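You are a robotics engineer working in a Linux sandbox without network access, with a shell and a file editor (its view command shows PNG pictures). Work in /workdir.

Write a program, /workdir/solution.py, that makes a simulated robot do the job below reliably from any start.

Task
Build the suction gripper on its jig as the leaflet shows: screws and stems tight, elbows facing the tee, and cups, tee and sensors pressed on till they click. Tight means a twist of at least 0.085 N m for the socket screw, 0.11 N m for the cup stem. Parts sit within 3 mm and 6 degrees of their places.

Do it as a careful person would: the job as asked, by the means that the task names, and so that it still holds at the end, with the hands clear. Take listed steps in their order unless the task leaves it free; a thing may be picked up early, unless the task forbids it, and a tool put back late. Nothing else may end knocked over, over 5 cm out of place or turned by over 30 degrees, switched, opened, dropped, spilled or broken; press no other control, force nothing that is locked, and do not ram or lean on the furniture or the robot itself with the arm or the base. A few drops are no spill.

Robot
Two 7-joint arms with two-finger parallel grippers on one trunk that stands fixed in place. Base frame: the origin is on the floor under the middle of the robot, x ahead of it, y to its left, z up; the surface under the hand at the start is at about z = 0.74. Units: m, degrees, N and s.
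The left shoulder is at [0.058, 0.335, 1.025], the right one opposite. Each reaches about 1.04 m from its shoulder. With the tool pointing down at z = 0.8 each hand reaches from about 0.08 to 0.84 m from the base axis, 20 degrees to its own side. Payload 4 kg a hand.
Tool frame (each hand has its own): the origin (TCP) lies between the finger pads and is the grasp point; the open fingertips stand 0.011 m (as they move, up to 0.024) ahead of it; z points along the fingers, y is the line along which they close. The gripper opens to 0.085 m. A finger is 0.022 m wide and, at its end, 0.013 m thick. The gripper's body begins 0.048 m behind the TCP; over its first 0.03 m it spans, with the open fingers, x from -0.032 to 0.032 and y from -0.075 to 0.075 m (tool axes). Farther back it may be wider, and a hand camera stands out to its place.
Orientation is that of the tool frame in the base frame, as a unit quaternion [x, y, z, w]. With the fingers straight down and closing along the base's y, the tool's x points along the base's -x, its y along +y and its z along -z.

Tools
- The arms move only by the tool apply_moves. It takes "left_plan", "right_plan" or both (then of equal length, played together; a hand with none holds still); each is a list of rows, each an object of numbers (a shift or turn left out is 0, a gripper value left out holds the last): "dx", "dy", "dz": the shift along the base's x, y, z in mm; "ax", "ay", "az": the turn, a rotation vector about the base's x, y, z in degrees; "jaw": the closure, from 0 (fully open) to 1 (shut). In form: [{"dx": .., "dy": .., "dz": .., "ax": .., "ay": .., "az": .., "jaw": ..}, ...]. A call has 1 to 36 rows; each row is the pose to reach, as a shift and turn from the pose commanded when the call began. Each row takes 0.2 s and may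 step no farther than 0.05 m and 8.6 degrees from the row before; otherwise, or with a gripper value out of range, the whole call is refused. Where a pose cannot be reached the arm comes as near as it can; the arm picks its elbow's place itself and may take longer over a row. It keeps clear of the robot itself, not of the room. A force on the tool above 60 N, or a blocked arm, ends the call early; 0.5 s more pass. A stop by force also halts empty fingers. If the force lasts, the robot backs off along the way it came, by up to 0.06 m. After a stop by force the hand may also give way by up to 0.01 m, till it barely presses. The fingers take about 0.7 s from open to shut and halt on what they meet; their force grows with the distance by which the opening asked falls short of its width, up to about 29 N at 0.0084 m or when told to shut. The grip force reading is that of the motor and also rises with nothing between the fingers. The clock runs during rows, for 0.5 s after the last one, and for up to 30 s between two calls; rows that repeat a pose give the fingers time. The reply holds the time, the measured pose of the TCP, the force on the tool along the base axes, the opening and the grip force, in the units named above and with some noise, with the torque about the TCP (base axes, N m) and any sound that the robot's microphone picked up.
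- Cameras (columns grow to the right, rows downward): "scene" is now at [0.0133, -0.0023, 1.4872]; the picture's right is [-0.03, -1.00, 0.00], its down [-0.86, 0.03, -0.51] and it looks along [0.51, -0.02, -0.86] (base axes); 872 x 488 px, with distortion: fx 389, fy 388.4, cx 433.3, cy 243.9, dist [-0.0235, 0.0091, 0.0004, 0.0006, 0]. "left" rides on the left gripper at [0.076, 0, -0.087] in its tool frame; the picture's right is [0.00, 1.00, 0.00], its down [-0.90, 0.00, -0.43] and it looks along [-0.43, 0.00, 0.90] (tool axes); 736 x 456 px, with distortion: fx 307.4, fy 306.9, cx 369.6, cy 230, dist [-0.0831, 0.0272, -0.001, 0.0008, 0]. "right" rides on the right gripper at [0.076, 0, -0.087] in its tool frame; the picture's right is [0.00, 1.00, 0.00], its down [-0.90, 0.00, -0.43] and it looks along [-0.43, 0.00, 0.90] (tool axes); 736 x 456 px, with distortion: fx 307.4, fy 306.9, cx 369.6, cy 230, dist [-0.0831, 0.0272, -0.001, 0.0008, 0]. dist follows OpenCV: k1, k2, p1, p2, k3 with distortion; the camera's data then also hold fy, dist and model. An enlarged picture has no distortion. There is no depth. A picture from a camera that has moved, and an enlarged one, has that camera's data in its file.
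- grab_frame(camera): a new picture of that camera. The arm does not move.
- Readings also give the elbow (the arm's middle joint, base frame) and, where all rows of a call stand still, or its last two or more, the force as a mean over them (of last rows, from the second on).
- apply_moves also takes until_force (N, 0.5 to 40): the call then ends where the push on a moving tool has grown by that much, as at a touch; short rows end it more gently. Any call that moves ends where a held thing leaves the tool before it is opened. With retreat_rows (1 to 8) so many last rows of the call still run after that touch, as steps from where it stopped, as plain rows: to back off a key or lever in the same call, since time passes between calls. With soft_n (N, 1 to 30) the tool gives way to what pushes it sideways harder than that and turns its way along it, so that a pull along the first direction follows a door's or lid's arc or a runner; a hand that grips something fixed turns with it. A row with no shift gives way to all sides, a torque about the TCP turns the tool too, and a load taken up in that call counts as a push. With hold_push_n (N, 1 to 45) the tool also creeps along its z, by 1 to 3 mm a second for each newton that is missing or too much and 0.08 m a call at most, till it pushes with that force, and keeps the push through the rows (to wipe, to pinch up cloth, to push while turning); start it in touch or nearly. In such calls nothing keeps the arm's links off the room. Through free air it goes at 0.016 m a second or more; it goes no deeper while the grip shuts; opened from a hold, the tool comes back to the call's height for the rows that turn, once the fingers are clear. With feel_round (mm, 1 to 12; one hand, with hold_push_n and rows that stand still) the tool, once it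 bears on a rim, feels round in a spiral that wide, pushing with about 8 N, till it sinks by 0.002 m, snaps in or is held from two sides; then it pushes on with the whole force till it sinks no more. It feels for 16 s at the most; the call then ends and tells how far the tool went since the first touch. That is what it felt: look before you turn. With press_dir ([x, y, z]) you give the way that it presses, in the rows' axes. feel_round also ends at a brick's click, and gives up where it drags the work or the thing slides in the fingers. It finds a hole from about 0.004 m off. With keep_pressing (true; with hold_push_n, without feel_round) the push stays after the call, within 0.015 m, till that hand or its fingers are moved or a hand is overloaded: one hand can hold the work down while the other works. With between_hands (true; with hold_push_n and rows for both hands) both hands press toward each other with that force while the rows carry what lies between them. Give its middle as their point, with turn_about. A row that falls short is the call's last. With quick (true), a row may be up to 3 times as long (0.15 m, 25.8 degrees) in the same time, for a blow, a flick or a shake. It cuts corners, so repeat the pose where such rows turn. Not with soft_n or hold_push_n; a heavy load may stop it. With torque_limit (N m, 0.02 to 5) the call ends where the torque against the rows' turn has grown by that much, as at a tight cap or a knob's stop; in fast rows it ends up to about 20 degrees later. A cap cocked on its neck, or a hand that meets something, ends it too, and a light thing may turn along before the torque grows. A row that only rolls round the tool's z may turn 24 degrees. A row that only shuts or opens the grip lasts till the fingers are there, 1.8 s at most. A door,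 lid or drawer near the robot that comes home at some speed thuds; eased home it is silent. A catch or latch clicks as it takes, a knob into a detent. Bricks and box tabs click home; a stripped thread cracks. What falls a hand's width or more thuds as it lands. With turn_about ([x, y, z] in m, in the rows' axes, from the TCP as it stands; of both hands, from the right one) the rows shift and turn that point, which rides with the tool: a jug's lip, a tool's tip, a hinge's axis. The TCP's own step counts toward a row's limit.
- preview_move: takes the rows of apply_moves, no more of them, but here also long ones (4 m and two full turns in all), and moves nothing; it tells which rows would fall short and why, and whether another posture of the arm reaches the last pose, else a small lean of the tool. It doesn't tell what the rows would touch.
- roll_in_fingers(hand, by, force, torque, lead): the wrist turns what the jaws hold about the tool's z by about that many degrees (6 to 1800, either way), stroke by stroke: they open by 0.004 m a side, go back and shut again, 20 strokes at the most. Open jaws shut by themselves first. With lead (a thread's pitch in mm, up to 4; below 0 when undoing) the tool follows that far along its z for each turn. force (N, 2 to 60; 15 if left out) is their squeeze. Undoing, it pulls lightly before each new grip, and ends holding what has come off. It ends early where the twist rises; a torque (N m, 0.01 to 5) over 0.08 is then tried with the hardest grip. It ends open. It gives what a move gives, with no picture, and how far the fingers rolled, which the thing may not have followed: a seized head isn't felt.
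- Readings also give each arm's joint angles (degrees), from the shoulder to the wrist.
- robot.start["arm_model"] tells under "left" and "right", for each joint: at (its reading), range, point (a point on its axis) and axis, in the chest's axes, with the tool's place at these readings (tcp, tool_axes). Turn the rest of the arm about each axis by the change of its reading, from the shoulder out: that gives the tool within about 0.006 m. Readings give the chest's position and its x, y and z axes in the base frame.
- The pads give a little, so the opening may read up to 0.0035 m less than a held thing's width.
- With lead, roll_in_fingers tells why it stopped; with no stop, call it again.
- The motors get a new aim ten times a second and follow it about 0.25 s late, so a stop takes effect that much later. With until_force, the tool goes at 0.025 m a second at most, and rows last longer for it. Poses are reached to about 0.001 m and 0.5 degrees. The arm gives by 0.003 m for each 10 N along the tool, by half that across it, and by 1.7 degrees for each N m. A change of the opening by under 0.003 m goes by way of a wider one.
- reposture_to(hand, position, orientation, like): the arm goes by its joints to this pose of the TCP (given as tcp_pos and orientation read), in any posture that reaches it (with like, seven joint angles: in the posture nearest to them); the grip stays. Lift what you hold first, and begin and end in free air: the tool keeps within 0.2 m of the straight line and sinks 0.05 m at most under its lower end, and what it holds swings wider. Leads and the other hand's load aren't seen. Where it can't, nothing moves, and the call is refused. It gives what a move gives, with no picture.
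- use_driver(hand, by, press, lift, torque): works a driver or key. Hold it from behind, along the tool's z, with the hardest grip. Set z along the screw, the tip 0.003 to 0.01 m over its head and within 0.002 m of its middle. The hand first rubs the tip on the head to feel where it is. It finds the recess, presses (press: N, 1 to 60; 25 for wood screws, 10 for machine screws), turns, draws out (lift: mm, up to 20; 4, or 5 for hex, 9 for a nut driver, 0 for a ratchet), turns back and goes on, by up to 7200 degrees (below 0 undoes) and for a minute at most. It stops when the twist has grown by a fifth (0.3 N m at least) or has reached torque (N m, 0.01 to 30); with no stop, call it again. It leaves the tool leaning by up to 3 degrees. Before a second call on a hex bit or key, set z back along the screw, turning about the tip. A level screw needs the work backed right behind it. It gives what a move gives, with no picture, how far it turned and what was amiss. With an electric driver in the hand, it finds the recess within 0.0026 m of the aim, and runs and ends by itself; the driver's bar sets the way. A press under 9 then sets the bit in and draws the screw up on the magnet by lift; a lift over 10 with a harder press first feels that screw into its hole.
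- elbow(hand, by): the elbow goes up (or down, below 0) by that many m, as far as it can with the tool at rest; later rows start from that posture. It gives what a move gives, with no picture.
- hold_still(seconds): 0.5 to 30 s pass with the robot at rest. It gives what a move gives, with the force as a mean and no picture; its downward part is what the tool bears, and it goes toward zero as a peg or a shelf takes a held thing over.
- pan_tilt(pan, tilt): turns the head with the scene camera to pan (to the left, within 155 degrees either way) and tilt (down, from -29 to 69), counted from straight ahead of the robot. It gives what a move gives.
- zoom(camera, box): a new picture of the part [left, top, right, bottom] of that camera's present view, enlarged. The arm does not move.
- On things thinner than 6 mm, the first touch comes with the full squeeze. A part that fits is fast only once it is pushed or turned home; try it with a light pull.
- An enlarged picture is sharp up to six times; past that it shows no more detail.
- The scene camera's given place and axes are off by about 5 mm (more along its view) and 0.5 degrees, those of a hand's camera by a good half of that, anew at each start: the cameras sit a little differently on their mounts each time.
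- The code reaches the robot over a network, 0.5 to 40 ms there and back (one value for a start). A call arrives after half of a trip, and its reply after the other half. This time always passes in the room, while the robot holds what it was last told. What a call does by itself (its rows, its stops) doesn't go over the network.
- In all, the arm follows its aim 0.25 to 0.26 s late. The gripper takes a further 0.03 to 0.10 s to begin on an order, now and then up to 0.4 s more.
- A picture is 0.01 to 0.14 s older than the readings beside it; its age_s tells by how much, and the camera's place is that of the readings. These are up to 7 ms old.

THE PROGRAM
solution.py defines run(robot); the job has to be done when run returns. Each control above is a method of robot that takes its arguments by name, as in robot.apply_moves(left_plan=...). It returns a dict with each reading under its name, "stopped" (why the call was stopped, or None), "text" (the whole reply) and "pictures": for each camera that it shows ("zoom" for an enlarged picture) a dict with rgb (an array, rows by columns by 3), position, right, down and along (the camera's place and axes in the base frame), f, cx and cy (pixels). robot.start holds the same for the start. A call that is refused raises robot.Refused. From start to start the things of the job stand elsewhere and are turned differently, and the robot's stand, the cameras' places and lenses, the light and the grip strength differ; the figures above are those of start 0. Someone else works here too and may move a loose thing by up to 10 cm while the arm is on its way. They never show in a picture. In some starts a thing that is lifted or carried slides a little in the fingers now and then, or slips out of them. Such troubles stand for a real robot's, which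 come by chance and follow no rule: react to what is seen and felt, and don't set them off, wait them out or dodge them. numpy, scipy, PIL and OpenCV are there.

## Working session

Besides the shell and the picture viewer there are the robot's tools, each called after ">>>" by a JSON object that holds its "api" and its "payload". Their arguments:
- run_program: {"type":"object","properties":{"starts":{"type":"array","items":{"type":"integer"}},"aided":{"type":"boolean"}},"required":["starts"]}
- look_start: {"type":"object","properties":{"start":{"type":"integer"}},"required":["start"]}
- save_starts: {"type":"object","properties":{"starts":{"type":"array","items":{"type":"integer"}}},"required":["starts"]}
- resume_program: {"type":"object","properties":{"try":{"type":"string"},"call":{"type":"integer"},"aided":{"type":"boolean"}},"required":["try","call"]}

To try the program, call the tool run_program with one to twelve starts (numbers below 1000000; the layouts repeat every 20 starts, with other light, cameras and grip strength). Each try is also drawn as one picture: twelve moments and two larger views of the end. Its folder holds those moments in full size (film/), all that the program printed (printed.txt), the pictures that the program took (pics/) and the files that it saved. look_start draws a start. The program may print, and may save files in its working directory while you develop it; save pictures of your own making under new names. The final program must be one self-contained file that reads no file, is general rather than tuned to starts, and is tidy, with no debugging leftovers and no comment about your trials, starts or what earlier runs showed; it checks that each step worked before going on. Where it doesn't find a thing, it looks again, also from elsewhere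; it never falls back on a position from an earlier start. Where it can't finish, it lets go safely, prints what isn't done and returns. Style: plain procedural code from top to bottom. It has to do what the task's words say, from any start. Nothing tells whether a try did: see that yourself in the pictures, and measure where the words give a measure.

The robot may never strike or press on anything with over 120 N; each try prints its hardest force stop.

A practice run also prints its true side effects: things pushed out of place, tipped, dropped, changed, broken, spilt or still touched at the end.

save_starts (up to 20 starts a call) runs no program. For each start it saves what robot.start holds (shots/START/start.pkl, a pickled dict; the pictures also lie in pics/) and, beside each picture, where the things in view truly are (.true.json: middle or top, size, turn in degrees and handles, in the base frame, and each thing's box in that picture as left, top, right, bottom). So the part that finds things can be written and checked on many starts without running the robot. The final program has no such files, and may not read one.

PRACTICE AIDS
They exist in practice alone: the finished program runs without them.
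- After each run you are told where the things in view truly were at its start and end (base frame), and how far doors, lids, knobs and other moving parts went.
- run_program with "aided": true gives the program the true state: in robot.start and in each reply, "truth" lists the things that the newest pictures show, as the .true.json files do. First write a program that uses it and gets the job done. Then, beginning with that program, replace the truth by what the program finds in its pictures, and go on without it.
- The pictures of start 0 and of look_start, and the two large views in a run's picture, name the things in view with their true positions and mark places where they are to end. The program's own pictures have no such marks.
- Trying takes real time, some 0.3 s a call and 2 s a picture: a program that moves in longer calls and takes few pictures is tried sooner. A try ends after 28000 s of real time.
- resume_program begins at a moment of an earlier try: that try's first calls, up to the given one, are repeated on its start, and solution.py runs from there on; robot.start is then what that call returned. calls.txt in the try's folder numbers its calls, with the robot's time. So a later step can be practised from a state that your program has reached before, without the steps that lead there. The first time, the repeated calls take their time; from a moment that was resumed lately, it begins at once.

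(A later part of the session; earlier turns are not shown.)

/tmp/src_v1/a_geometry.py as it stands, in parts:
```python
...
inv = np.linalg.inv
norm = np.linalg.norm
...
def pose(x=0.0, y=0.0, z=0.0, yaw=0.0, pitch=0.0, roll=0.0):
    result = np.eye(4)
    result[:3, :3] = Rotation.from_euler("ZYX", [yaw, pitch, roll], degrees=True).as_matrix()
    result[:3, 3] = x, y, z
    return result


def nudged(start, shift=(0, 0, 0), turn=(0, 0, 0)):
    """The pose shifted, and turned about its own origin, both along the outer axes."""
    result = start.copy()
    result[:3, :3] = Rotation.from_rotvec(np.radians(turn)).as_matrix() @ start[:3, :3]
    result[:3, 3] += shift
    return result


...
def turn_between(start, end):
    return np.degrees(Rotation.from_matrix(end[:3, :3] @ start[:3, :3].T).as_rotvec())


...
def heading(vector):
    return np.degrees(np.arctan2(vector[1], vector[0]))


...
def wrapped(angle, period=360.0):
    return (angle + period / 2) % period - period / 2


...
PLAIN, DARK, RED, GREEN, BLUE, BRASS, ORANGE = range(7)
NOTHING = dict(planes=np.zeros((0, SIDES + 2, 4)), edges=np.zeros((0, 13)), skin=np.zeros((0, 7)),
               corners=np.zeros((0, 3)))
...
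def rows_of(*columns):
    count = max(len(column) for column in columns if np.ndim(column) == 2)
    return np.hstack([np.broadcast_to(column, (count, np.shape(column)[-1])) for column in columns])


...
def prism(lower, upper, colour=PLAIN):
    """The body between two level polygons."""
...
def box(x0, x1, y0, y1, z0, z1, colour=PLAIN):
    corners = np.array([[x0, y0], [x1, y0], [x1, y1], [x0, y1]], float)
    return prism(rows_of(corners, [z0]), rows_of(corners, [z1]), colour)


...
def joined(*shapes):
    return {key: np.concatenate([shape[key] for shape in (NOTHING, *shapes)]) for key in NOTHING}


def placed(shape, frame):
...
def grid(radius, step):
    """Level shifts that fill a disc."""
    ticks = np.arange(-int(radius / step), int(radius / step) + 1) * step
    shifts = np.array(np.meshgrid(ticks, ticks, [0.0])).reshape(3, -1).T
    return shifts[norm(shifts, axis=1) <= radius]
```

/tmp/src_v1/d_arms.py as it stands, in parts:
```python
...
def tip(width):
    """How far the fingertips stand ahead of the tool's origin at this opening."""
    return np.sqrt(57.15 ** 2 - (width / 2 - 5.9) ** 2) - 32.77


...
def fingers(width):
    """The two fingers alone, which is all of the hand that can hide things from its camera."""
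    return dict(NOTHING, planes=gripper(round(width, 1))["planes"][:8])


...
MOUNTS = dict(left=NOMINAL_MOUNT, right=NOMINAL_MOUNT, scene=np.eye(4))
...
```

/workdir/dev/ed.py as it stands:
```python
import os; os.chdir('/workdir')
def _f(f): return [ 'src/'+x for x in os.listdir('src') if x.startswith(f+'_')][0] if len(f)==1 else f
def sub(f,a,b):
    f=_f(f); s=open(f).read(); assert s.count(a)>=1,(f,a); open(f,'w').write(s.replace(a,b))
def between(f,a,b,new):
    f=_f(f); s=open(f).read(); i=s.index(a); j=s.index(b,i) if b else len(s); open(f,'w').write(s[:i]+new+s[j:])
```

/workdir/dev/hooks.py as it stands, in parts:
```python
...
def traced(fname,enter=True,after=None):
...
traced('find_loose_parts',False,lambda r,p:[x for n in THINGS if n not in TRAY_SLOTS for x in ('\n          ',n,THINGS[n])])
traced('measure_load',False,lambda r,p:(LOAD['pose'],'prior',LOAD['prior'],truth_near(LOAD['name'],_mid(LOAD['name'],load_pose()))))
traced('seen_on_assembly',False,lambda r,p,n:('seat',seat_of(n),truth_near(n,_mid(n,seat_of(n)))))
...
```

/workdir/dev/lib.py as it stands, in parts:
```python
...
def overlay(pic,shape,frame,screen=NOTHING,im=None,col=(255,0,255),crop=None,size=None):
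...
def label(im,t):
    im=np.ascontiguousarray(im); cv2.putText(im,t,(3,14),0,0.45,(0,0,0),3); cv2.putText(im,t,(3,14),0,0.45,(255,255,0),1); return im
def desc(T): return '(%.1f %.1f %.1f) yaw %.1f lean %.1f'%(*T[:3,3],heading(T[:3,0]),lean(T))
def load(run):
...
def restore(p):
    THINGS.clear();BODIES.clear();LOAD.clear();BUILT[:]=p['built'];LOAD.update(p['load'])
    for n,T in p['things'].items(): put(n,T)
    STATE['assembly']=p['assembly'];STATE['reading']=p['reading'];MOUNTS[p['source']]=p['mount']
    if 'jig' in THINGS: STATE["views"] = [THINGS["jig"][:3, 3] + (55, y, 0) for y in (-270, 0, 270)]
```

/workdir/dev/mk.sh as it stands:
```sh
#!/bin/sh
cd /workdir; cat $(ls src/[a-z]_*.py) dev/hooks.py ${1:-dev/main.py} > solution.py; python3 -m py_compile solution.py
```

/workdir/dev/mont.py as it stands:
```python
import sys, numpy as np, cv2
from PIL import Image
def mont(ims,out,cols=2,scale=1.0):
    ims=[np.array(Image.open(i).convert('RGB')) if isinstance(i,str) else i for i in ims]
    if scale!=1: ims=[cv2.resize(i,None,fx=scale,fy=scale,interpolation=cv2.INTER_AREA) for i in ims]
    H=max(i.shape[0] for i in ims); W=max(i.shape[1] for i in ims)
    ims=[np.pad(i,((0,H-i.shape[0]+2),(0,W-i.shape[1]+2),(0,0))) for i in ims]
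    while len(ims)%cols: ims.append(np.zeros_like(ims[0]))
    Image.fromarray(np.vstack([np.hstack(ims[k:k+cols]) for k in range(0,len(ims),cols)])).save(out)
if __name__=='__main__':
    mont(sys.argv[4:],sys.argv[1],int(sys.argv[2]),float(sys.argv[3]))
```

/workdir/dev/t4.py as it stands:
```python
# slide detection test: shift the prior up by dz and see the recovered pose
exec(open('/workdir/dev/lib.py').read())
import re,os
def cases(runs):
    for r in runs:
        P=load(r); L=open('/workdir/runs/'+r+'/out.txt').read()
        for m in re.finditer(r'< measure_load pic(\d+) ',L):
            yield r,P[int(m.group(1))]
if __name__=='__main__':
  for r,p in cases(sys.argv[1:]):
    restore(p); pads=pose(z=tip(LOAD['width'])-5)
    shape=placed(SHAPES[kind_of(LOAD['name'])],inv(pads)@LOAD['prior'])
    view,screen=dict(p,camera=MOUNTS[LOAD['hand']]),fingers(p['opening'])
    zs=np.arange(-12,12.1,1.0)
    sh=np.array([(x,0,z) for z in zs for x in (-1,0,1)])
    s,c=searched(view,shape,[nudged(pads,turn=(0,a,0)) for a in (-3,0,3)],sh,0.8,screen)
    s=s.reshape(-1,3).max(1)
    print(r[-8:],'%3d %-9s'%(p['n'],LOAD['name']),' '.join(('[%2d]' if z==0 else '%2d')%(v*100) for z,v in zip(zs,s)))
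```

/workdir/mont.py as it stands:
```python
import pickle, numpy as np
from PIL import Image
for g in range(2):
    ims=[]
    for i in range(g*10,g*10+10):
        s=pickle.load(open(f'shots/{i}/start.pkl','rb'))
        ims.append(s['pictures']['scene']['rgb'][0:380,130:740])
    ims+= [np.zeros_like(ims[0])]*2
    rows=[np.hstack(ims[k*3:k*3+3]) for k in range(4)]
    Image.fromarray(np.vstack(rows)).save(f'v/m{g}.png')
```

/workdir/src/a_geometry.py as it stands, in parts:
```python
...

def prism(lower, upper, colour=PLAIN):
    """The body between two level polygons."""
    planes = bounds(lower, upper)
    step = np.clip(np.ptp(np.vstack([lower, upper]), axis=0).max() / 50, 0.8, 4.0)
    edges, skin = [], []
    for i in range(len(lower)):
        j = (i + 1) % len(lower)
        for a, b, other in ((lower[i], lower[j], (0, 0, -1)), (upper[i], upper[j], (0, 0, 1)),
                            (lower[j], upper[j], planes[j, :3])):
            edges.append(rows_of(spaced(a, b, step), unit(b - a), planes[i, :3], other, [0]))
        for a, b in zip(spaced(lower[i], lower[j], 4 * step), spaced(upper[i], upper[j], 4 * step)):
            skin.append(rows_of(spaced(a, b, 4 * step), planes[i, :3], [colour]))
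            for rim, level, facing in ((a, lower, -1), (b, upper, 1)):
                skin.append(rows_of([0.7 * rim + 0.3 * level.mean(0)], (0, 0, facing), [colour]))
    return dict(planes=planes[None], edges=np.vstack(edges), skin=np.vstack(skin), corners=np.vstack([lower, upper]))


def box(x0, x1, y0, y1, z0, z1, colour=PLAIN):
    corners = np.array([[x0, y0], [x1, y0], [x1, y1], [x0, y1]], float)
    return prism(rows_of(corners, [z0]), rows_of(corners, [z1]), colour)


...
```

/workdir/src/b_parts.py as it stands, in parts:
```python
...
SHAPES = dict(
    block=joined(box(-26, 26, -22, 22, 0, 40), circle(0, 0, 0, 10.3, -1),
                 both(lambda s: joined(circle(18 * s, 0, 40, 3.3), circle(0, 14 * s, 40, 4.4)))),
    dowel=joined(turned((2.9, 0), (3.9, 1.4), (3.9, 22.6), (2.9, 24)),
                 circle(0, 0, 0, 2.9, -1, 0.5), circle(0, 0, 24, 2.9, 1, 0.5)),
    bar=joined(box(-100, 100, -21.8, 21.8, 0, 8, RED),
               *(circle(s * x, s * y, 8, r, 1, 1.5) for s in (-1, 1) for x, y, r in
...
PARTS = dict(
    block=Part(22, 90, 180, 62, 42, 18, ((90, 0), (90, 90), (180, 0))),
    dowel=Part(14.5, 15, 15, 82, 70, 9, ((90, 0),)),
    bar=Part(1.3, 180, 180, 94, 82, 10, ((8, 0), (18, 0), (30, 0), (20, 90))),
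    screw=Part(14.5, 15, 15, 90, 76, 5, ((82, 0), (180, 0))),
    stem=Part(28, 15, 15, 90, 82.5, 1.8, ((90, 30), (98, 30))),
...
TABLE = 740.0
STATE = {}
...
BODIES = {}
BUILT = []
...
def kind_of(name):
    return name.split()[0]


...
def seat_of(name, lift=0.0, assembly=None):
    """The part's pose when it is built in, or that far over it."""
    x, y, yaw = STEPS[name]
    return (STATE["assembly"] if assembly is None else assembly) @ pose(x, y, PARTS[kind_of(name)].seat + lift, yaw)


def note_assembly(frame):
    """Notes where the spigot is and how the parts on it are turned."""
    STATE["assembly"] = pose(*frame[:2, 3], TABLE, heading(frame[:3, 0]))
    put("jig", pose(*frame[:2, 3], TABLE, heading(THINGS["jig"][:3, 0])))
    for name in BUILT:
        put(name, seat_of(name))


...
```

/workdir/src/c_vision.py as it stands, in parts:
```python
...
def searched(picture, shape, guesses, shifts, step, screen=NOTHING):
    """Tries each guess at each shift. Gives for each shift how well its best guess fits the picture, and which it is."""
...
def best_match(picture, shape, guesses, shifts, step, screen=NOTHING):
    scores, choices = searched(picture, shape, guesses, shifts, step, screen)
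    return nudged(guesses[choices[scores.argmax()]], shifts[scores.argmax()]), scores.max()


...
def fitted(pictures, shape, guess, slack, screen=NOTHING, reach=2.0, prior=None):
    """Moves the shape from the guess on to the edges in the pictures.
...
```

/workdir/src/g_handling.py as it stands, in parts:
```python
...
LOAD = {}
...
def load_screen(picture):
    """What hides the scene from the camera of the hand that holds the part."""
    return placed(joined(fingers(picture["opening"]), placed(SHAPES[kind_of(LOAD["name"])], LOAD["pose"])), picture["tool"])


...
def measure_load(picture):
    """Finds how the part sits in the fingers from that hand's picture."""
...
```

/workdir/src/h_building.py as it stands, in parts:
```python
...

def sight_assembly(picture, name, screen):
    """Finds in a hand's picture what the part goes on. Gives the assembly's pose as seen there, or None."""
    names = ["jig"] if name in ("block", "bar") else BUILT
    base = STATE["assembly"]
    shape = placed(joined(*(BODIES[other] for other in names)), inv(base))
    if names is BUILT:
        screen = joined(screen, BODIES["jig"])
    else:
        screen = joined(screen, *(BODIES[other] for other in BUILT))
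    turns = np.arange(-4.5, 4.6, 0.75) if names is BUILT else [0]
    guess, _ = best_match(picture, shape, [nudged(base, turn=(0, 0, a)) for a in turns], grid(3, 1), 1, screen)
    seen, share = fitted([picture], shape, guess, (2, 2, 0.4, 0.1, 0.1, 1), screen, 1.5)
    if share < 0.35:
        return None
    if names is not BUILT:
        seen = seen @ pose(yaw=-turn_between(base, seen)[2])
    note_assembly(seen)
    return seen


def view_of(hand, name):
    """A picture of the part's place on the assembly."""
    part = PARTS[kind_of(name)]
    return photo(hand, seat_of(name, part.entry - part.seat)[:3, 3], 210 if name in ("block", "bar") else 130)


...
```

```bash
cd /workdir && python3 - <<'E'
exec(open('dev/ed.py').read())
between('g','def measure_load','def set_down','''def measure_load(picture):
    """Finds how the part sits in the fingers from that hand's picture. It may have slid or swung there."""
    pads = pose(z=tip(LOAD["width"]) - 5)
    shape = placed(SHAPES[kind_of(LOAD["name"])], inv(pads) @ LOAD["prior"])
    view, screen = dict(picture, camera=MOUNTS[LOAD["hand"]]), fingers(picture["opening"])
    shifts = np.array([(x, 0, z) for x in np.arange(-3.2, 3.3, 0.8) for z in np.arange(-4.8, 16, 0.8)])
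    swings = np.arange(-24, 25, 3)
    scores = np.array([searched(view, shape, [nudged(pads, turn=(0, a, 0))], shifts, 0.8, screen)[0] for a in swings])
    scores -= 0.025 * abs(shifts[:, 0]) + 0.025 * np.minimum(abs(shifts[:, 2]), 2.5) + 0.01 * np.minimum(abs(swings), 9)[:, None]
    swung, slid = np.unravel_index(scores.argmax(), scores.shape)
    guess = nudged(pads, shifts[slid], (0, swings[swung], 0))
    prior = guess if abs(shifts[slid]).max() > 2 or abs(swings[swung]) > 3 else pads
    seen, _ = fitted([view], shape, guess, (0.9, 0.25, 0.45, 0.5, 1.2, 3), screen, 1.5, prior)
    LOAD.update(pose=seen @ inv(pads) @ LOAD["prior"], prior=prior @ inv(pads) @ LOAD["prior"])


''')
E
cat > dev/t5.py <<'E'
exec(open('/workdir/dev/t4.py').read().split("if __name__")[0])
for r,p in cases(sys.argv[1:]):
    out=[]; t=time.time()
    for dz in (0,2,3.5,6,10):
        restore(p); p0=LOAD['prior'].copy()
        for k in('prior','pose'): LOAD[k]=nudged(LOAD[k],(0,0,-dz))
        measure_load(p); d=LOAD['pose'][:3,3]-p0[:3,3]
        out.append('%4.1f %4.1f %3.0f%s'%(d[0],d[2],turn_between(p0,LOAD['pose'])[1],'*' if norm(LOAD['prior']-nudged(p0,(0,0,-dz)))>1e-3 else ' '))
    print(r[-6:],'%3d %-9s'%(p['n'],LOAD['name']),' | '.join(out),'%.1fs'%((time.time()-t)/5))
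E
python3 dev/t5.py 020_start0 021_start1 021_start2 021_start3
```

```text
start0  12 block     -0.4  0.2   0  | -0.8  0.6   0* | -0.9  0.7   0* | -0.8  0.6   0* | -0.8  0.6   0* 0.1s
start0  15 dowel 1    0.4  0.1  -0  |  0.4 -1.9  -0  |  0.1  0.5  -0* |  0.2  0.5  -0* |  0.2  0.4  -0* 0.1s
start0  16 dowel 1    0.4  0.1  -0  |  0.1  0.4  -0* |  0.1  0.5  -0* |  0.1  0.4  -0* |  0.1  0.4  -0* 0.1s
start0  19 dowel 2   -0.1 -0.0   0  |  0.4  0.5  -0* |  0.3  0.6  -0* |  0.3  0.5  -0* |  0.3  0.5  -0* 0.1s
start0  20 dowel 2   -0.0 -0.0   0  |  0.5  0.5  -0* |  0.4  0.6  -0* |  0.5  0.5  -0* |  0.4  0.5  -0* 0.1s
start0  21 dowel 2   -7.4  0.8 -18* | -6.0 -1.1 -18* | -5.6 -1.7 -18* | -3.9 -4.0 -18* | -3.4 -4.6 -18* 0.1s
start0  24 bar        0.0  0.2   0  | -0.0  0.4   0* | -0.0  0.5   0* | -0.0  0.4   0* | -0.0  0.4   0* 0.1s
start0  27 screw 1   -0.5 -0.0  -0  |  0.7 -1.8   0  | -1.0  0.5  -0* | -0.9  0.4  -0* | -0.9  0.4  -0* 0.1s
start0  30 screw 2    0.3  0.1  -0  |  0.0  0.4  -0* | -0.0  0.5  -0* |  0.0  0.4  -0* |  0.0  0.4  -0* 0.2s
start0  33 stem 1     0.6  0.0   0  |  1.4 -1.8  -0  |  0.4  0.5   0* |  0.4  0.4   0* |  0.4  0.4   0* 0.2s
start0  34 stem 1     0.6  0.1   0  |  1.4 -1.8  -0  |  0.4  0.5   0* |  0.4  0.4   0* |  0.4  0.4   0* 0.1s
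start0  35 stem 1     0.6  0.1   0  |  1.4 -1.8  -0  |  0.4  0.5   0* |  0.4  0.4   0* |  0.4  0.4   0* 0.1s
start0  38 stem 2     0.0 -0.0   0  |  0.7 -1.9  -0  |  0.1 -0.3   0* |  0.2 -0.4   0* |  0.1 -0.4   0* 0.2s
start0  39 stem 2    -0.1 -0.0   0  |  0.7 -1.8  -0  |  0.1 -0.3   0* |  0.1 -0.4   0* |  0.1 -0.4   0* 0.2s
start0  42 elbow 1   -0.3  0.1  -0  |  0.7 -1.8  -0  | -0.2 -0.1  -0* | -0.9  1.0  -0* | -0.9  1.0   0* 0.2s
start0  45 elbow 2   -1.0  0.0  -0  |  0.1 -1.9   0  | -0.9 -0.1   0* | -0.3 -1.1   0* | -0.3 -1.1   0* 0.2s
start0  48 spacer 1  -0.7 -0.0   0  |  0.5 -1.8   0  | -0.1 -1.0   0* | -0.0 -1.1   0* | -0.0 -1.1   0* 0.2s
start0  67 spacer 2   1.4  0.3  -0  |  0.2  1.9  -0* |  0.1  2.0  -0* |  0.2  1.9  -0* |  0.2  1.9  -0* 0.1s
start0  79 spacer 2  -0.2  0.0  -0  |  1.0 -1.7  -0  | -0.1 -0.2  -0* |  0.0 -0.3  -0* |  0.0 -0.3  -0* 0.1s
start1  12 block     -0.5  0.2   1  | -0.3 -1.9  -0  | -1.0 -0.2   0* | -1.0  0.6   0* | -1.0  0.6   0* 0.1s
start1  15 dowel 1   -0.2 -0.0  -0  |  0.7 -1.9   0  |  0.4 -3.4   0  |  0.0 -0.4  -0* |  0.2 -10.0  -0  0.1s
start1  18 dowel 2    0.7  0.1  -0  |  0.0  1.2   0* | -0.0  1.3   0* |  0.0  1.2   0* |  0.0  1.2   0* 0.1s
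start1  21 bar       -0.1  0.1   0  |  0.3 -1.8   0  | -0.2 -0.3  -0* | -0.2 -0.3  -0* | -0.2 -0.3  -0* 0.1s
start1  24 screw 1    0.6  0.1  -0  | -1.8  3.6  -0* | -1.8  3.7  -0* | -1.8  3.6  -0* | -0.7  2.1  -0* 0.1s
start1  27 screw 2    0.4  0.1   0  | -1.0  0.4  -3* | -2.6  2.9  -3* | -3.3  5.2  -0* | -3.3  5.2  -0* 0.1s
start1  28 screw 2   -0.6 -0.1  -0  |  0.1 -1.9  -0  | -1.0 -1.1  -3* | -3.3  3.6  -0* | -3.3  3.6  -0* 0.1s
start1  31 stem 1    -0.3 -0.0  -0  |  0.6 -1.9  -0  | -0.2 -0.3  -0* | -0.1 -0.4  -0* | -0.1 -0.4  -0* 0.1s
start1  34 stem 2    -0.9 -0.1  -1  |  0.0 -2.0  -0  |  0.6 -3.4   0  |  0.0 -2.0  -0* | -0.3 -1.2  -0* 0.1s
start1  41 elbow 1   -0.3  0.1   0  |  0.4 -1.9  -0  | -0.1 -0.1   0* | -0.1 -0.2   0* | -0.1 -0.2   0* 0.2s
start1  49 elbow 2   -0.5  0.2  -0  |  0.5 -1.8   0  | -0.9  0.7  -0* | -0.8  0.6  -0* | -1.7  1.9   0* 0.2s
start1  52 spacer 1  -0.5 -0.0   0  |  0.5 -1.8   0  | -0.9  0.5   0* | -0.9  0.4   0* | -0.3 -0.4   0* 0.1s
start1  55 spacer 2   0.4  0.2   0  |  0.2  0.5   0* |  0.1  0.6   0* |  0.2  0.5   0* |  0.2  0.5   0* 0.1s
start1  58 cup 1     -0.1 -0.0  -0  |  1.0 -1.8  -0  | -0.7  0.5  -0* | -0.6  0.4  -0* | -0.6  0.4  -0* 0.1s
start1  61 cup 2     -0.2 -0.0  -0  | -2.5  2.8  -0* | -2.5  2.9  -0* | -2.5  2.8  -0* | -0.5  0.4  -0* 0.1s
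start1  64 tee       -0.1 -0.0   0  |  0.5 -1.9  -0  | -0.5  0.4   0* | -0.4  0.3   0* | -0.4  0.3   0* 0.1s
start1  67 sensor 1   2.3  9.6   3* |  0.3  9.2   0* |  2.0 10.1   3* |  0.3  9.2   0* |  2.9  5.2   0* 0.1s
start1  68 sensor 1  -2.0  6.4  -3* | -1.8  6.0  -3* | -1.8  6.1  -3* | -1.4  5.3  -3* | -1.4  5.2  -3* 0.1s
start1  73 sensor 2  -1.2 -0.1  -0  | -0.3 -2.0  -0  |  0.4 -3.4  -0  | -1.1 -0.3  -0* | -1.1 -0.3  -0* 0.1s
start2  12 block      0.0  0.0   0  | -0.1  0.4   0* | -0.1  0.5   0* | -0.1  0.4   0* | -0.1  0.4   0* 0.1s
start2  15 dowel 1    0.9  0.2  -0  |  0.2  1.2   0* |  0.2  1.3   0* | -0.4 -6.1   0  |  0.2  1.2   0* 0.1s
start2  18 dowel 2    0.6  0.2  -0  |  0.1 -2.0  -0  |  0.3  0.6  -0* |  0.3  0.5  -0* |  0.3  0.5  -0* 0.1s
start2  21 bar       -0.3  0.1   1  | -0.5  0.4   0* | -0.5  0.5   0* | -0.5  0.4   0* | -0.5  0.4   0* 0.1s
start2  22 bar       -0.3  0.1   1  | -0.5  0.5   0* | -0.5  0.6   0* | -0.5  0.5   0* | -0.5  0.5   0* 0.1s
start2  23 bar       -0.3  0.1   1  | -0.5  0.5   0* | -0.5  0.5   0* | -0.7  1.1   0* | -0.7  1.1   0* 0.1s
start2  26 screw 1    0.0  0.0  -0  |  0.4 -1.9   0  |  0.2 -0.2  -0* | -0.8  1.2  -0* | -0.8  1.2  -0* 0.1s
start2  27 screw 1    0.0  0.0   0  |  1.2 -1.8   0  |  0.2 -0.2   0* | -0.8  1.2   0* | -0.8  1.2   0* 0.1s
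start2  30 screw 2   -2.3  0.1  -0* | -0.5 -2.1   0  |  0.5 -3.4   0  | -1.3 -1.1  -0* | -1.3 -1.1  -0* 0.1s
start2  33 stem 1     0.9  0.1   0  |  0.4  1.2   0* |  0.4  1.3   0* |  0.4  1.2   0* |  0.4  1.2   0* 0.1s
start2  36 stem 2     1.3  0.2   0  |  0.8  1.2   1* |  0.8  1.3   1* |  0.8  1.2   1* |  0.8  1.2   1* 0.1s
start2  42 elbow 1   -0.2  0.1   0  | -0.4  0.4   0* | -1.1  1.3  -0* | -1.0  1.2  -0* | -0.4  0.4   0* 0.2s
start2  45 elbow 2    0.8  0.3   0  | -0.2  1.9   0* |  0.1  1.4  -0* | -0.7  2.7  -0* | -0.2  1.9   0* 0.2s
start2  48 spacer 1  -0.7 -0.0   0  |  0.0 -1.9  -0  | -0.8 -0.2   0* |  0.2 -1.1   0* |  0.2 -1.1   0* 0.2s
start2  51 spacer 2  -0.5 -0.0   0  |  0.9 -1.7   0  |  0.2 -0.9   0* | -0.8  0.4  -0* | -0.8  0.4  -0* 0.2s
start2  61 cup 1      0.3  0.0   0  | -0.7  2.0  -0* | -0.8  2.1  -0* | -0.7  2.0  -0* | -0.7  2.0  -0* 0.1s
start2  73 cup 2     -1.0 -0.3   0  |  0.2 -1.9   0  |  0.8 -3.3  -0  |  0.2 -1.9   0* |  0.2 -1.9   0* 0.1s
start2  76 tee       -1.1 -0.2   1  | -0.4 -2.1  -0  |  0.3 -3.4  -0  |  1.1 -2.0   3* | -0.3 -2.1   0* 0.2s
start2  79 sensor 1  -0.9 -0.0  -0  |  0.0 -1.9  -0  | -0.4 -1.1  -0* | -0.3 -1.2  -0* | -0.3 -1.2  -0* 0.2s
start2  85 sensor 2  -5.4 -0.2  -6* | -4.3 -2.1  -6* | -3.9 -2.8  -7* | -3.6 -2.9  -6* | -4.2 -2.1  -6* 0.2s
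start2  86 sensor 2  -0.5 -0.0  -0  |  0.1 -1.9  -0  | -5.1 -3.8  -9* |  0.1 -1.1  -0* |  0.1 -1.1  -0* 0.2s
start3  12 block     -0.1  0.2   0  | -0.1  0.6   0* | -0.5  1.3   0* | -0.1  0.7   0* | -0.1  0.7   0* 0.1s
start3  15 dowel 1    0.3  0.1  -0  |  0.0  0.4  -0* | -0.0  0.5  -0* |  0.0  0.4  -0* |  0.0  0.4  -0* 0.1s
start3  33 dowel 2   -0.7 -0.1  -0  |  0.5 -1.9  -0  | -0.1 -1.1  -0* | -0.1 -1.2  -1* | -0.1 -1.2  -1* 0.1s
start3  36 bar       -0.4  0.2   0  | -0.5  0.5   0* | -0.5  0.6   0* | -0.6  1.3   0* | -0.6  1.3   0* 0.1s
start3  37 bar       -0.4  0.2   0  | -0.5  0.5   0* | -0.7  1.3   0* | -0.7  1.3   0* | -0.7  1.3   0* 0.1s
start3  40 screw 1    0.4  0.1   0  |  0.2  0.4   0* |  0.1  0.5   0* |  0.1  0.4   0* |  0.1  0.4  -0* 0.1s
```

```bash
cd /workdir && python3 - <<'E'
exec(open('dev/ed.py').read())
between('g','def measure_load','def set_down','''def measure_load(picture):
    """Finds how the part sits in the fingers from that hand's picture. It may have slid down or swung round there."""
    pads = pose(z=tip(LOAD["width"]) - 5)
    shape = placed(SHAPES[kind_of(LOAD["name"])], inv(pads) @ LOAD["prior"])
    view, screen = dict(picture, camera=MOUNTS[LOAD["hand"]]), fingers(picture["opening"])
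    to_load, least = inv(pads) @ LOAD["prior"], 0.0
    for asides, swings in (((-0.8, 0, 0.8), [0]), (np.arange(-3.2, 3.3, 0.8), range(-24, 25, 3))):
        shifts = np.array([(x, 0, z) for x in asides for z in np.arange(-4.8, 16, 0.8)])
        guesses = [nudged(pads, turn=(0, angle, 0)) for angle in swings]
        scores, choices = searched(view, shape, guesses, shifts, 0.8, screen)
        best = np.argmax(scores - 0.025 * abs(shifts[:, 0]) - 0.025 * np.minimum(abs(shifts[:, 2]), 2.5))
        guess = nudged(guesses[choices[best]], shifts[best])
        prior = guess if least or abs(shifts[best, 2]) > 2.5 else pads
        seen, share = fitted([view], shape, guess, (0.9, 0.25, 0.45, 0.5, 1.2, 3), screen, 1.5, prior)
        if share >= least:
            LOAD.update(pose=seen @ to_load, prior=prior @ to_load)
        if share > 0.5:
            return
        least = share + 0.2


''')
E
python3 dev/t5.py 020_start0 021_start1 021_start2 021_start3 | awk '{bad=0; n=split($0,a,"|"); for(i=1;i<=n;i++){m=split(a[i],b," "); k=(i==1)?m-2:1; if(b[k]>1.5||b[k]<-1.5||b[k+1]>2.5||b[k+1]<-2.5)bad=1} if(bad)print}'
```

```text
start0  19 dowel 2   -0.1 -0.0   0  |  5.4  2.0  18* |  0.3  0.6  -0* |  0.3  0.5  -0* |  4.1  4.6  21* 0.1s
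start0  21 dowel 2   -0.5 -0.1  -0  |  0.3 -1.9  -0  | -5.6 -1.7 -18* | -0.9 -0.4  -0* | -0.9 -0.4  -0* 0.1s
start0  48 spacer 1  -0.7 -0.0   0  |  0.5 -1.8   0  |  1.1 -3.3  -0  | -0.0 -1.1   0* | -0.0 -1.1   0* 0.1s
start1  15 dowel 1   -0.2 -0.0  -0  |  0.7 -1.9   0  |  0.4 -3.4   0  |  0.0 -0.4  -0* |  0.2 -10.0  -0  0.1s
start1  34 stem 2    -0.9 -0.1  -1  |  0.0 -2.0  -0  |  0.6 -3.4   0  |  0.0 -2.0  -0* | -0.3 -1.2  -0* 0.1s
start1  67 sensor 1   0.4  8.9   0* |  0.3  9.2   0* |  0.2  9.3   0* |  0.3  9.2   0* |  0.9  5.2   0* 0.1s
start1  68 sensor 1   0.3  6.5   0* | -0.6  7.7  -0* | -0.7  7.8  -0* | -0.6  7.7  -0* |  1.0  5.2   0* 0.1s
start1  73 sensor 2  -1.2 -0.1  -0  | -0.3 -2.0  -0  |  0.4 -3.4  -0  | -1.1 -0.3  -0* | -1.1 -0.3  -0* 0.1s
start2  15 dowel 1    0.9  0.2  -0  |  0.2  1.2   0* |  0.2  1.3   0* | -0.4 -6.1   0  |  0.2  1.2   0* 0.1s
start2  30 screw 2   -2.6 -0.8  -3* | -0.5 -2.1   0  |  0.5 -3.4   0  | -0.7 -2.0   0* | -0.7 -2.0  -0* 0.1s
start2  45 elbow 2    0.8  0.3   0  | -0.2  1.9   0* |  0.1  1.4  -0* | -0.7  2.7  -0* | -0.2  1.9   0* 0.1s
start2  76 tee       -1.1 -0.2   1  | -0.4 -2.1  -0  |  0.3 -3.4  -0  | -0.7 -1.1   0* | -0.3 -2.1   0* 0.1s
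start2  79 sensor 1  -0.9 -0.0  -0  |  0.0 -1.9  -0  |  0.8 -3.4   1  | -0.3 -1.2  -0* | -0.3 -1.2  -0* 0.1s
start2  86 sensor 2  -0.5 -0.0  -0  |  0.1 -1.9  -0  | -0.4 -3.5  -0  |  0.1 -1.1  -0* |  0.1 -1.1  -0* 0.1s
start3  40 screw 1    0.4  0.1   0  | -4.8  2.4 -12* |  0.1  0.5   0* |  0.1  0.4   0* |  0.1  0.4  -0* 0.1s
```

```bash
cd /workdir && python3 - <<'E'
exec(open('dev/ed.py').read())
sub('g','''def measure_load(picture):
    """Finds how the part sits in the fingers from that hand's picture. It may have slid down or swung round there."""''','''def measure_load(picture, touched):
    """Finds from its hand's picture how the part sits in the fingers, where it may slide, or swing at a touch."""''')
sub('g','''        if share > 0.5:
            return
        least''','''        if share > 0.55 or not touched:
            return
        least''')
sub('h','measure_load(picture)','measure_load(picture, attempt > 0)')
sub('dev/hooks.py',"traced('measure_load',False,lambda r,p:","traced('measure_load',False,lambda r,p,t:")
sub('dev/t5.py','measure_load(p)','measure_load(p,False)')
E
cat > dev/t6.py <<'E'
exec(open('/workdir/dev/lib.py').read())
import re
_f=fitted; last=[0]
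def fitted(*a,**k):
    r=_f(*a,**k); last[0]=r[1]; return r
ims=[]; errs=[]
for r in sys.argv[1:]:
    P=load(r); L=open('/workdir/runs/'+r+'/out.txt').read(); out=[]
    held={int(m) for m in re.findall(r'< measure_load pic(\d+) ',L)}
    for m in re.finditer(r'< sight_assembly pic(\d+) ([a-z]+(?: \d)?) ',L):
        p=P[int(m.group(1))]; name=m.group(2); restore(p)
        if p['n'] in held: measure_load(p,False); screen=load_screen(p)
        else: screen=joined(placed(fingers(p["opening"]), p["tool"]), placed(SHAPES[kind_of(name)], seat_of(name)))
        A=sight_assembly(p,name,screen)
        t=[t for t in p['truth'] if t['name']=='cross bar' and 'bar' in BUILT or t['name']=='head block' and 'bar' not in BUILT and 'block' in BUILT]
        e=''
        if t and A is not None:
            d=A[:2,3]-np.array(t[0]['centre'][:2])*1000; y=wrapped(heading(A[:3,0])-t[0]['yaw'],180); errs.append((*d,y))
            e='(%.1f %.1f %.1f)'%(*d,y) if max(abs(d))>1.7 or abs(y)>1.2 else ''
        out.append('%d%s:%d%s%s'%(p['n'],name[:2],last[0]*100,'NONE' if A is None else '',e))
    print(r,' '.join(out))
print(np.std(errs,0),np.mean(errs,0))
E
python3 dev/t6.py 020_start0 021_start1 021_start2 021_start3
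```

```text
020_start0 12bl:89 13bl:62 15do:94 16do:92 17do:86 19do:67 20do:86 21do:79 22do:80 24ba:91 25ba:93 27sc:70 28sc:57 30sc:72 31sc:70 33st:62 34st:61 35st:60 36st:65 38st:79 39st:67 40st:61 42el:80 43el:62 45el:78 46el:71 48sp:77 49sp:73 67sp:66 68sp:64 79sp:65 80sp:77
021_start1 12bl:83 13bl:76 15do:90 16do:93 18do:87 19do:90 21ba:98 22ba:93 24sc:66 25sc:77 27sc:78 28sc:72 29sc:72 31st:58 32st:58 34st:74 35st:63 41el:52(1.2 0.5 -1.4) 42el:58 49el:61 50el:53 52sp:58(0.6 0.8 -1.2) 53sp:59 55sp:67 56sp:66 58cu:62 59cu:67 61cu:61 62cu:68(0.3 1.8 -0.6) 64te:47 65te:53 67se:24NONE 68se:57 69se:49(2.3 1.0 -3.4) 70se:49(-0.0 0.2 -1.9) 71se:62 73se:55 74se:53(2.6 0.4 3.0) 75se:39(2.2 0.2 2.8) 76se:59(-1.3 0.2 -1.2) 77se:58
021_start2 12bl:74 13bl:57 15do:84 16do:89 18do:74 19do:72 21ba:92 22ba:94 23ba:91 24ba:97 26sc:70 27sc:56 28sc:66 30sc:76 31sc:65 33st:66 34st:77 36st:78 37st:58 42el:59 43el:55 45el:62 46el:56 48sp:64 49sp:65 51sp:61 52sp:60 61cu:59 62cu:65 73cu:58 74cu:59 76te:51 77te:58 79se:31NONE 80se:62(1.3 -0.3 -1.8) 81se:67 82se:47 83se:61 85se:54 86se:48(1.4 0.7 2.0) 87se:61(1.7 -0.4 0.6) 88ba:83 89ba:87(0.2 1.1 -1.4) 90el:65 91el:54
021_start3 12bl:86 13bl:86 15do:94 16do:94 18do:89 19do:82 33do:66 34do:60 36ba:95 37ba:89 38ba:89 40sc:71 41sc:81
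[0.61 0.63 0.72] [ 0.43  0.27 -0.15]
```

```bash
cd /workdir && python3 - <<'E'
exec(open('dev/ed.py').read())
between('h','def sight_assembly','def view_of','''def landmarks(names, point):
    """Those things as one shape, with the edges near the point, but for the stems' hexagons, which may end anyhow."""
    shape = joined(*(BODIES[name] for name in names))
    x, y, z = (shape["edges"][:, :3] - (*point[:2], TABLE + PARTS["stem"].seat)).T
    return dict(shape, skin=NOTHING["skin"], edges=shape["edges"][(np.hypot(x, y) < 75) & (abs(z - 14.5) > 6.5)])


def sight_assembly(picture, name, screen):
    """Finds in a hand's picture what the part goes on. Gives the assembly's pose as seen there, or None."""
    base, on_jig = STATE["assembly"], name in ("block", "bar")
    shape = BODIES["jig"] if on_jig else landmarks(BUILT, seat_of(name)[:3, 3])
    screen = joined(screen, *(BODIES[other] for other in (BUILT if on_jig else ["jig"])))
    shape, turns = placed(shape, inv(base)), [0] if on_jig else np.arange(-4.5, 4.6, 0.5)
    guess, _ = best_match(picture, shape, [nudged(base, turn=(0, 0, a)) for a in turns], grid(3, 0.75), 1, screen)
    seen, share = fitted([picture], shape, guess, (0.6, 0.6, 0.3, 0.1, 0.1, 3), screen, 1.5, base)
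    if share < 0.35:
        return None
    if on_jig:
        seen = seen @ pose(yaw=-turn_between(base, seen)[2])
    note_assembly(seen)
    return seen


''')
sub('a','''def box(x0, x1, y0, y1, z0, z1, colour=PLAIN):
    corners = np.array([[x0, y0], [x1, y0], [x1, y1], [x0, y1]], float)
    return prism(rows_of(corners, [z0]), rows_of(corners, [z1]), colour)''','''def box(x0, x1, y0, y1, z0, z1, colour=PLAIN, step=None):
    corners = np.array([[x0, y0], [x1, y0], [x1, y1], [x0, y1]], float)
    return prism(rows_of(corners, [z0]), rows_of(corners, [z1]), colour, step)''')
sub('a','def prism(lower, upper, colour=PLAIN):','def prism(lower, upper, colour=PLAIN, step=None):')
sub('a','    step = np.clip(np.ptp','    step = step or np.clip(np.ptp')
sub('b','box(-100, 100, -21.8, 21.8, 0, 8, RED)','box(-100, 100, -21.8, 21.8, 0, 8, RED, 0.8)')
E
python3 dev/t6.py 020_start0 021_start1 021_start2 021_start3
```

```text
020_start0 12bl:83 13bl:65 15do:94 16do:91 17do:36(0.0 1.3 2.5) 19do:77 20do:85 21do:82 22do:78 24ba:73 25ba:90 27sc:68 28sc:78 30sc:80 31sc:53(0.0 1.0 -1.5) 33st:65 34st:35 35st:46 36st:76 38st:76 39st:65 40st:87 42el:93 43el:58 45el:85 46el:88 48sp:71 49sp:70 67sp:79 68sp:69 79sp:80 80sp:65
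021_start1 12bl:63 13bl:75 15do:91 16do:93 18do:88 19do:90 21ba:92 22ba:96 24sc:70 25sc:89 27sc:70 28sc:71 29sc:85 31st:64 32st:56 34st:58 35st:72 41el:88 42el:61 49el:82 50el:71 52sp:61 53sp:74 55sp:66 56sp:59 58cu:71 59cu:75 61cu:70 62cu:82 64te:56 65te:62 67se:83 68se:84 69se:56(1.1 0.5 -1.4) 70se:38(2.3 0.4 -3.8) 71se:67 73se:66 74se:62 75se:37(2.5 0.2 3.0) 76se:48(2.0 0.2 1.8) 77se:60
021_start2 12bl:72 13bl:50 15do:82 16do:92 18do:67 19do:39 21ba:71 22ba:87 23ba:93 24ba:82 26sc:73 27sc:65 28sc:73 30sc:74 31sc:80 33st:77 34st:75 36st:68 37st:42 42el:66 43el:71 45el:78 46el:62 48sp:62 49sp:68 51sp:56 52sp:63 61cu:68 62cu:76 73cu:64 74cu:75 76te:66 77te:57 79se:86 80se:86 81se:67(1.3 0.1 -1.8) 82se:67 83se:71 85se:67 86se:55 87se:54 88ba:34NONE 89ba:85(0.1 1.6 -1.4) 90el:71 91el:58
021_start3 12bl:78 13bl:67 15do:41 16do:94 18do:93 19do:85 33do:59 34do:62 36ba:35 37ba:93 38ba:87 40sc:89 41sc:75
[0.5  0.65 0.69] [ 0.37  0.27 -0.12]
```

```bash
cd /workdir && cat > /tmp/v.py <<'E'
exec(open('/workdir/dev/lib.py').read())
_f=fitted
def fitted(pics,shape,guess,slack,screen,reach=2,prior=None):
    r=_f(pics,shape,guess,slack,screen,reach,prior)
    if DBG:
        print(' guess',desc(guess),'prior',desc(prior),'->',desc(r[0]),r[1])
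        for s in ((2,2,.4,.1,.1,1),(1.2,1.2,.4,.1,.1,3),(2,2,1,.3,.3,3)):
            q=_f(pics,shape,guess,s,screen,reach,prior); print('    ',s,desc(q[0]),'%.2f'%q[1])
        ims.append(overlay(pics[0],shape,r[0],screen))
    return r
ims=[]
for r,i,name,held in (('021_start3',36,'bar',1),('020_start0',17,'dowel 1',0),('020_start0',34,'stem 1',1),('021_start2',88,'bar',0)):
    p=load(r)[i]; restore(p); DBG=0
    if held: measure_load(p,False); screen=load_screen(p)
    else: screen=joined(placed(fingers(p["opening"]), p["tool"]), placed(SHAPES[kind_of(name)], seat_of(name)))
    DBG=1; sight_assembly(p,name,screen)
mont(ims,'/tmp/a.png',2,1)
E
python3 /tmp/v.py
```

```text
 guess (511.2 50.9 740.0) yaw 91.1 lean 0.0 prior (509.0 50.9 740.0) yaw 91.1 lean 0.0 -> (509.0 50.9 740.0) yaw 93.0 lean 0.0 0.35111117362976074
     (2, 2, 0.4, 0.1, 0.1, 1) (511.1 50.3 739.9) yaw 91.3 lean 0.0 0.95
     (1.2, 1.2, 0.4, 0.1, 0.1, 3) (510.9 50.5 740.0) yaw 91.4 lean 0.0 0.95
     (2, 2, 1, 0.3, 0.3, 3) (511.1 50.3 739.6) yaw 91.4 lean 0.0 0.95
 guess (411.2 50.2 740.0) yaw 90.4 lean 0.0 prior (409.7 51.7 740.0) yaw 89.9 lean 0.0 -> (410.0 51.3 740.0) yaw 93.5 lean 0.0 0.36294594407081604
     (2, 2, 0.4, 0.1, 0.1, 1) (411.2 50.2 739.8) yaw 90.2 lean 0.0 0.87
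     (1.2, 1.2, 0.4, 0.1, 0.1, 3) (411.0 50.2 739.8) yaw 90.5 lean 0.0 0.87
     (2, 2, 1, 0.3, 0.3, 3) (411.1 50.4 739.0) yaw 90.5 lean 0.1 0.97
 guess (409.8 50.2 740.0) yaw 89.4 lean 0.0 prior (411.3 50.9 740.0) yaw 88.9 lean 0.0 -> (411.0 51.1 740.0) yaw 88.4 lean 0.0 0.35485514998435974
     (2, 2, 0.4, 0.1, 0.1, 1) (410.2 50.0 740.1) yaw 88.9 lean 0.0 0.66
     (1.2, 1.2, 0.4, 0.1, 0.1, 3) (410.2 50.1 740.1) yaw 88.9 lean 0.0 0.64
     (2, 2, 1, 0.3, 0.3, 3) (409.9 50.2 740.5) yaw 89.2 lean 0.1 0.69
 guess (409.4 0.4 740.0) yaw 88.6 lean 0.0 prior (411.7 -0.3 740.0) yaw 88.6 lean 0.0 -> (411.6 -0.4 740.0) yaw 87.2 lean 0.0 0.34928467869758606
     (2, 2, 0.4, 0.1, 0.1, 1) (409.7 -0.2 740.0) yaw 88.6 lean 0.0 0.78
     (1.2, 1.2, 0.4, 0.1, 0.1, 3) (409.7 -0.3 740.0) yaw 88.6 lean 0.0 0.77
     (2, 2, 1, 0.3, 0.3, 3) (409.7 -0.2 740.0) yaw 88.6 lean 0.0 0.78
```

View /tmp/a.png

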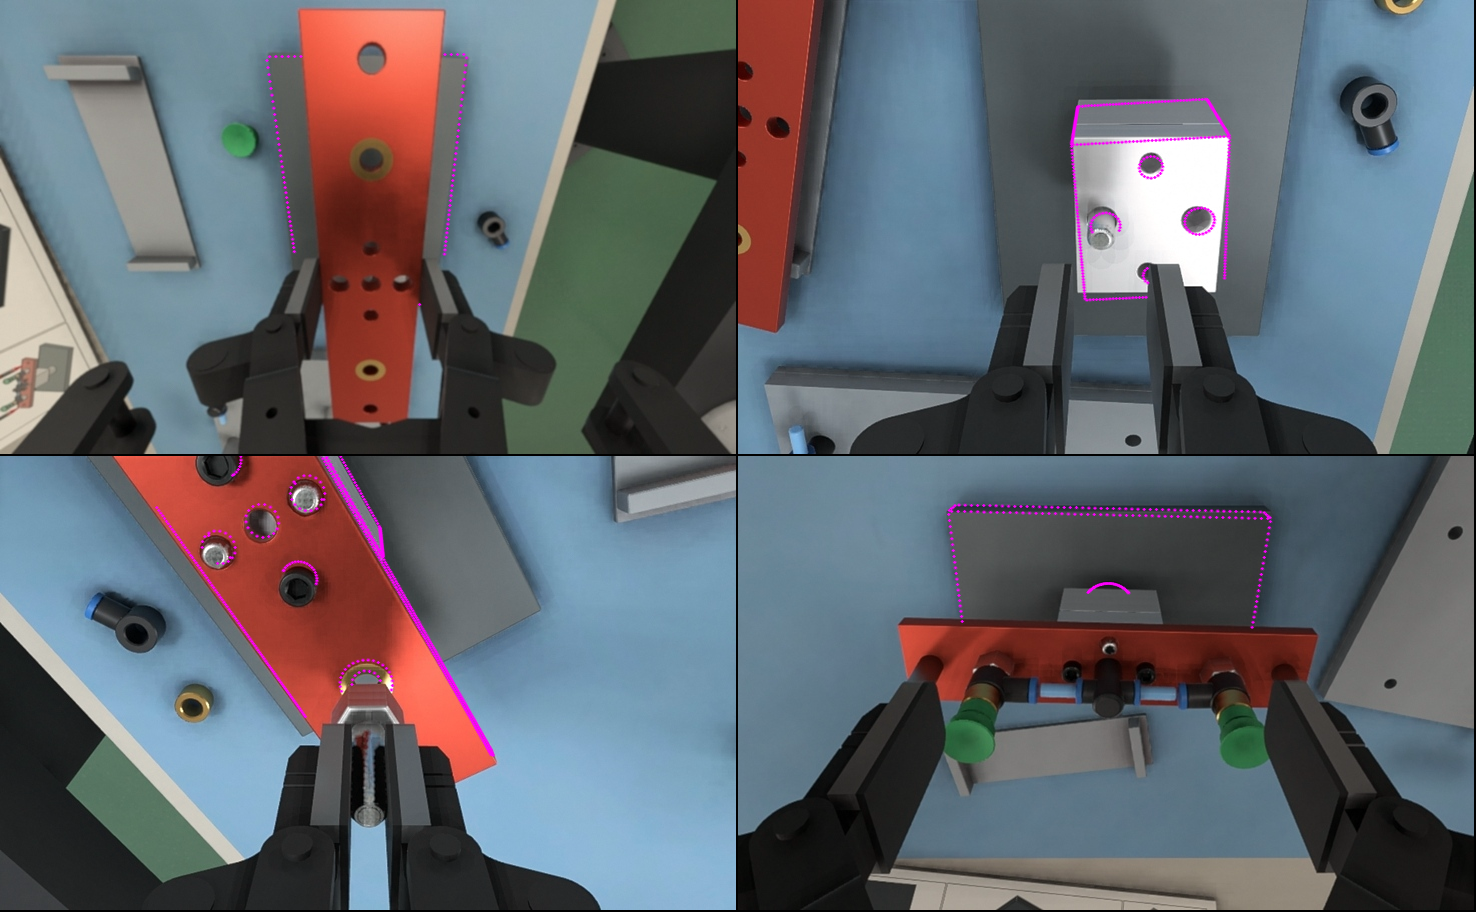

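```bash
cd /workdir && python3 - <<'E'
exec(open('dev/ed.py').read())
sub('h','(0.6, 0.6, 0.3, 0.1, 0.1, 3), screen, 1.5, base)','(1.6, 1.6, 0.5, 0.1, 0.1, 3), screen, 1.5, base)')
E
python3 dev/t6.py 020_start0 021_start1 021_start2 021_start3
cat > /tmp/v.py <<'E'
exec(open('/workdir/dev/lib.py').read())
_f=fitted
def fitted(pics,shape,guess,slack,screen,reach=2,prior=None):
    r=_f(pics,shape,guess,slack,screen,reach,prior)
    if DBG: ims.append(label(overlay(pics[0],shape,r[0],screen),'%d %.2f'%(pics[0]['n'],r[1])))
    return r
ims=[]
for r,i,name,held in (('021_start1',70,'sensor 1',0),('021_start1',75,'sensor 2',0),('021_start1',76,'sensor 2',0),('021_start2',86,'sensor 2',1)):
    p=load(r)[i]; restore(p); DBG=0
    if held: measure_load(p,False); screen=load_screen(p)
    else: screen=joined(placed(fingers(p["opening"]), p["tool"]), placed(SHAPES[kind_of(name)], seat_of(name)))
    DBG=1; sight_assembly(p,name,screen)
mont(ims,'/tmp/a.png',2,1)
E
python3 /tmp/v.py
```

```text
020_start0 12bl:88 13bl:64 15do:95 16do:92 17do:87 19do:79 20do:85 21do:82 22do:81 24ba:90 25ba:93 27sc:73 28sc:89 30sc:78 31sc:80 33st:75 34st:65 35st:61 36st:83 38st:75 39st:69 40st:88 42el:93 43el:80 45el:89 46el:91 48sp:76 49sp:75 67sp:80 68sp:71 79sp:78 80sp:80
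021_start1 12bl:71 13bl:76 15do:92 16do:94 18do:87 19do:90 21ba:93 22ba:93 24sc:72 25sc:93 27sc:70 28sc:78 29sc:91 31st:70 32st:66 34st:66 35st:74 41el:87 42el:65 49el:81 50el:73 52sp:76 53sp:75 55sp:75 56sp:67 58cu:72 59cu:80 61cu:71 62cu:83 64te:63 65te:70 67se:84 68se:79 69se:67 70se:50(0.6 0.3 -2.3) 71se:71 73se:71 74se:71 75se:39(1.7 0.2 2.1) 76se:52 77se:66
021_start2 12bl:74 13bl:59 15do:82 16do:89 18do:77 19do:74 21ba:92 22ba:96 23ba:91 24ba:96 26sc:74 27sc:67 28sc:80 30sc:73 31sc:87 33st:77 34st:89 36st:68 37st:50 42el:78 43el:75 45el:86 46el:70 48sp:76 49sp:75 51sp:76 52sp:72 61cu:74 62cu:77 73cu:74 74cu:76 76te:63 77te:60 79se:87 80se:88 81se:67(1.1 0.3 -1.5) 82se:66 83se:73 85se:67 86se:67 87se:69 88ba:77 89ba:86(0.2 1.3 -1.4) 90el:72 91el:61
021_start3 12bl:86 13bl:81 15do:93 16do:95 18do:92 19do:86 33do:70 34do:67 36ba:95 37ba:93 38ba:90 40sc:91 41sc:91
[0.49 0.61 0.48] [ 0.3   0.23 -0.09]
```

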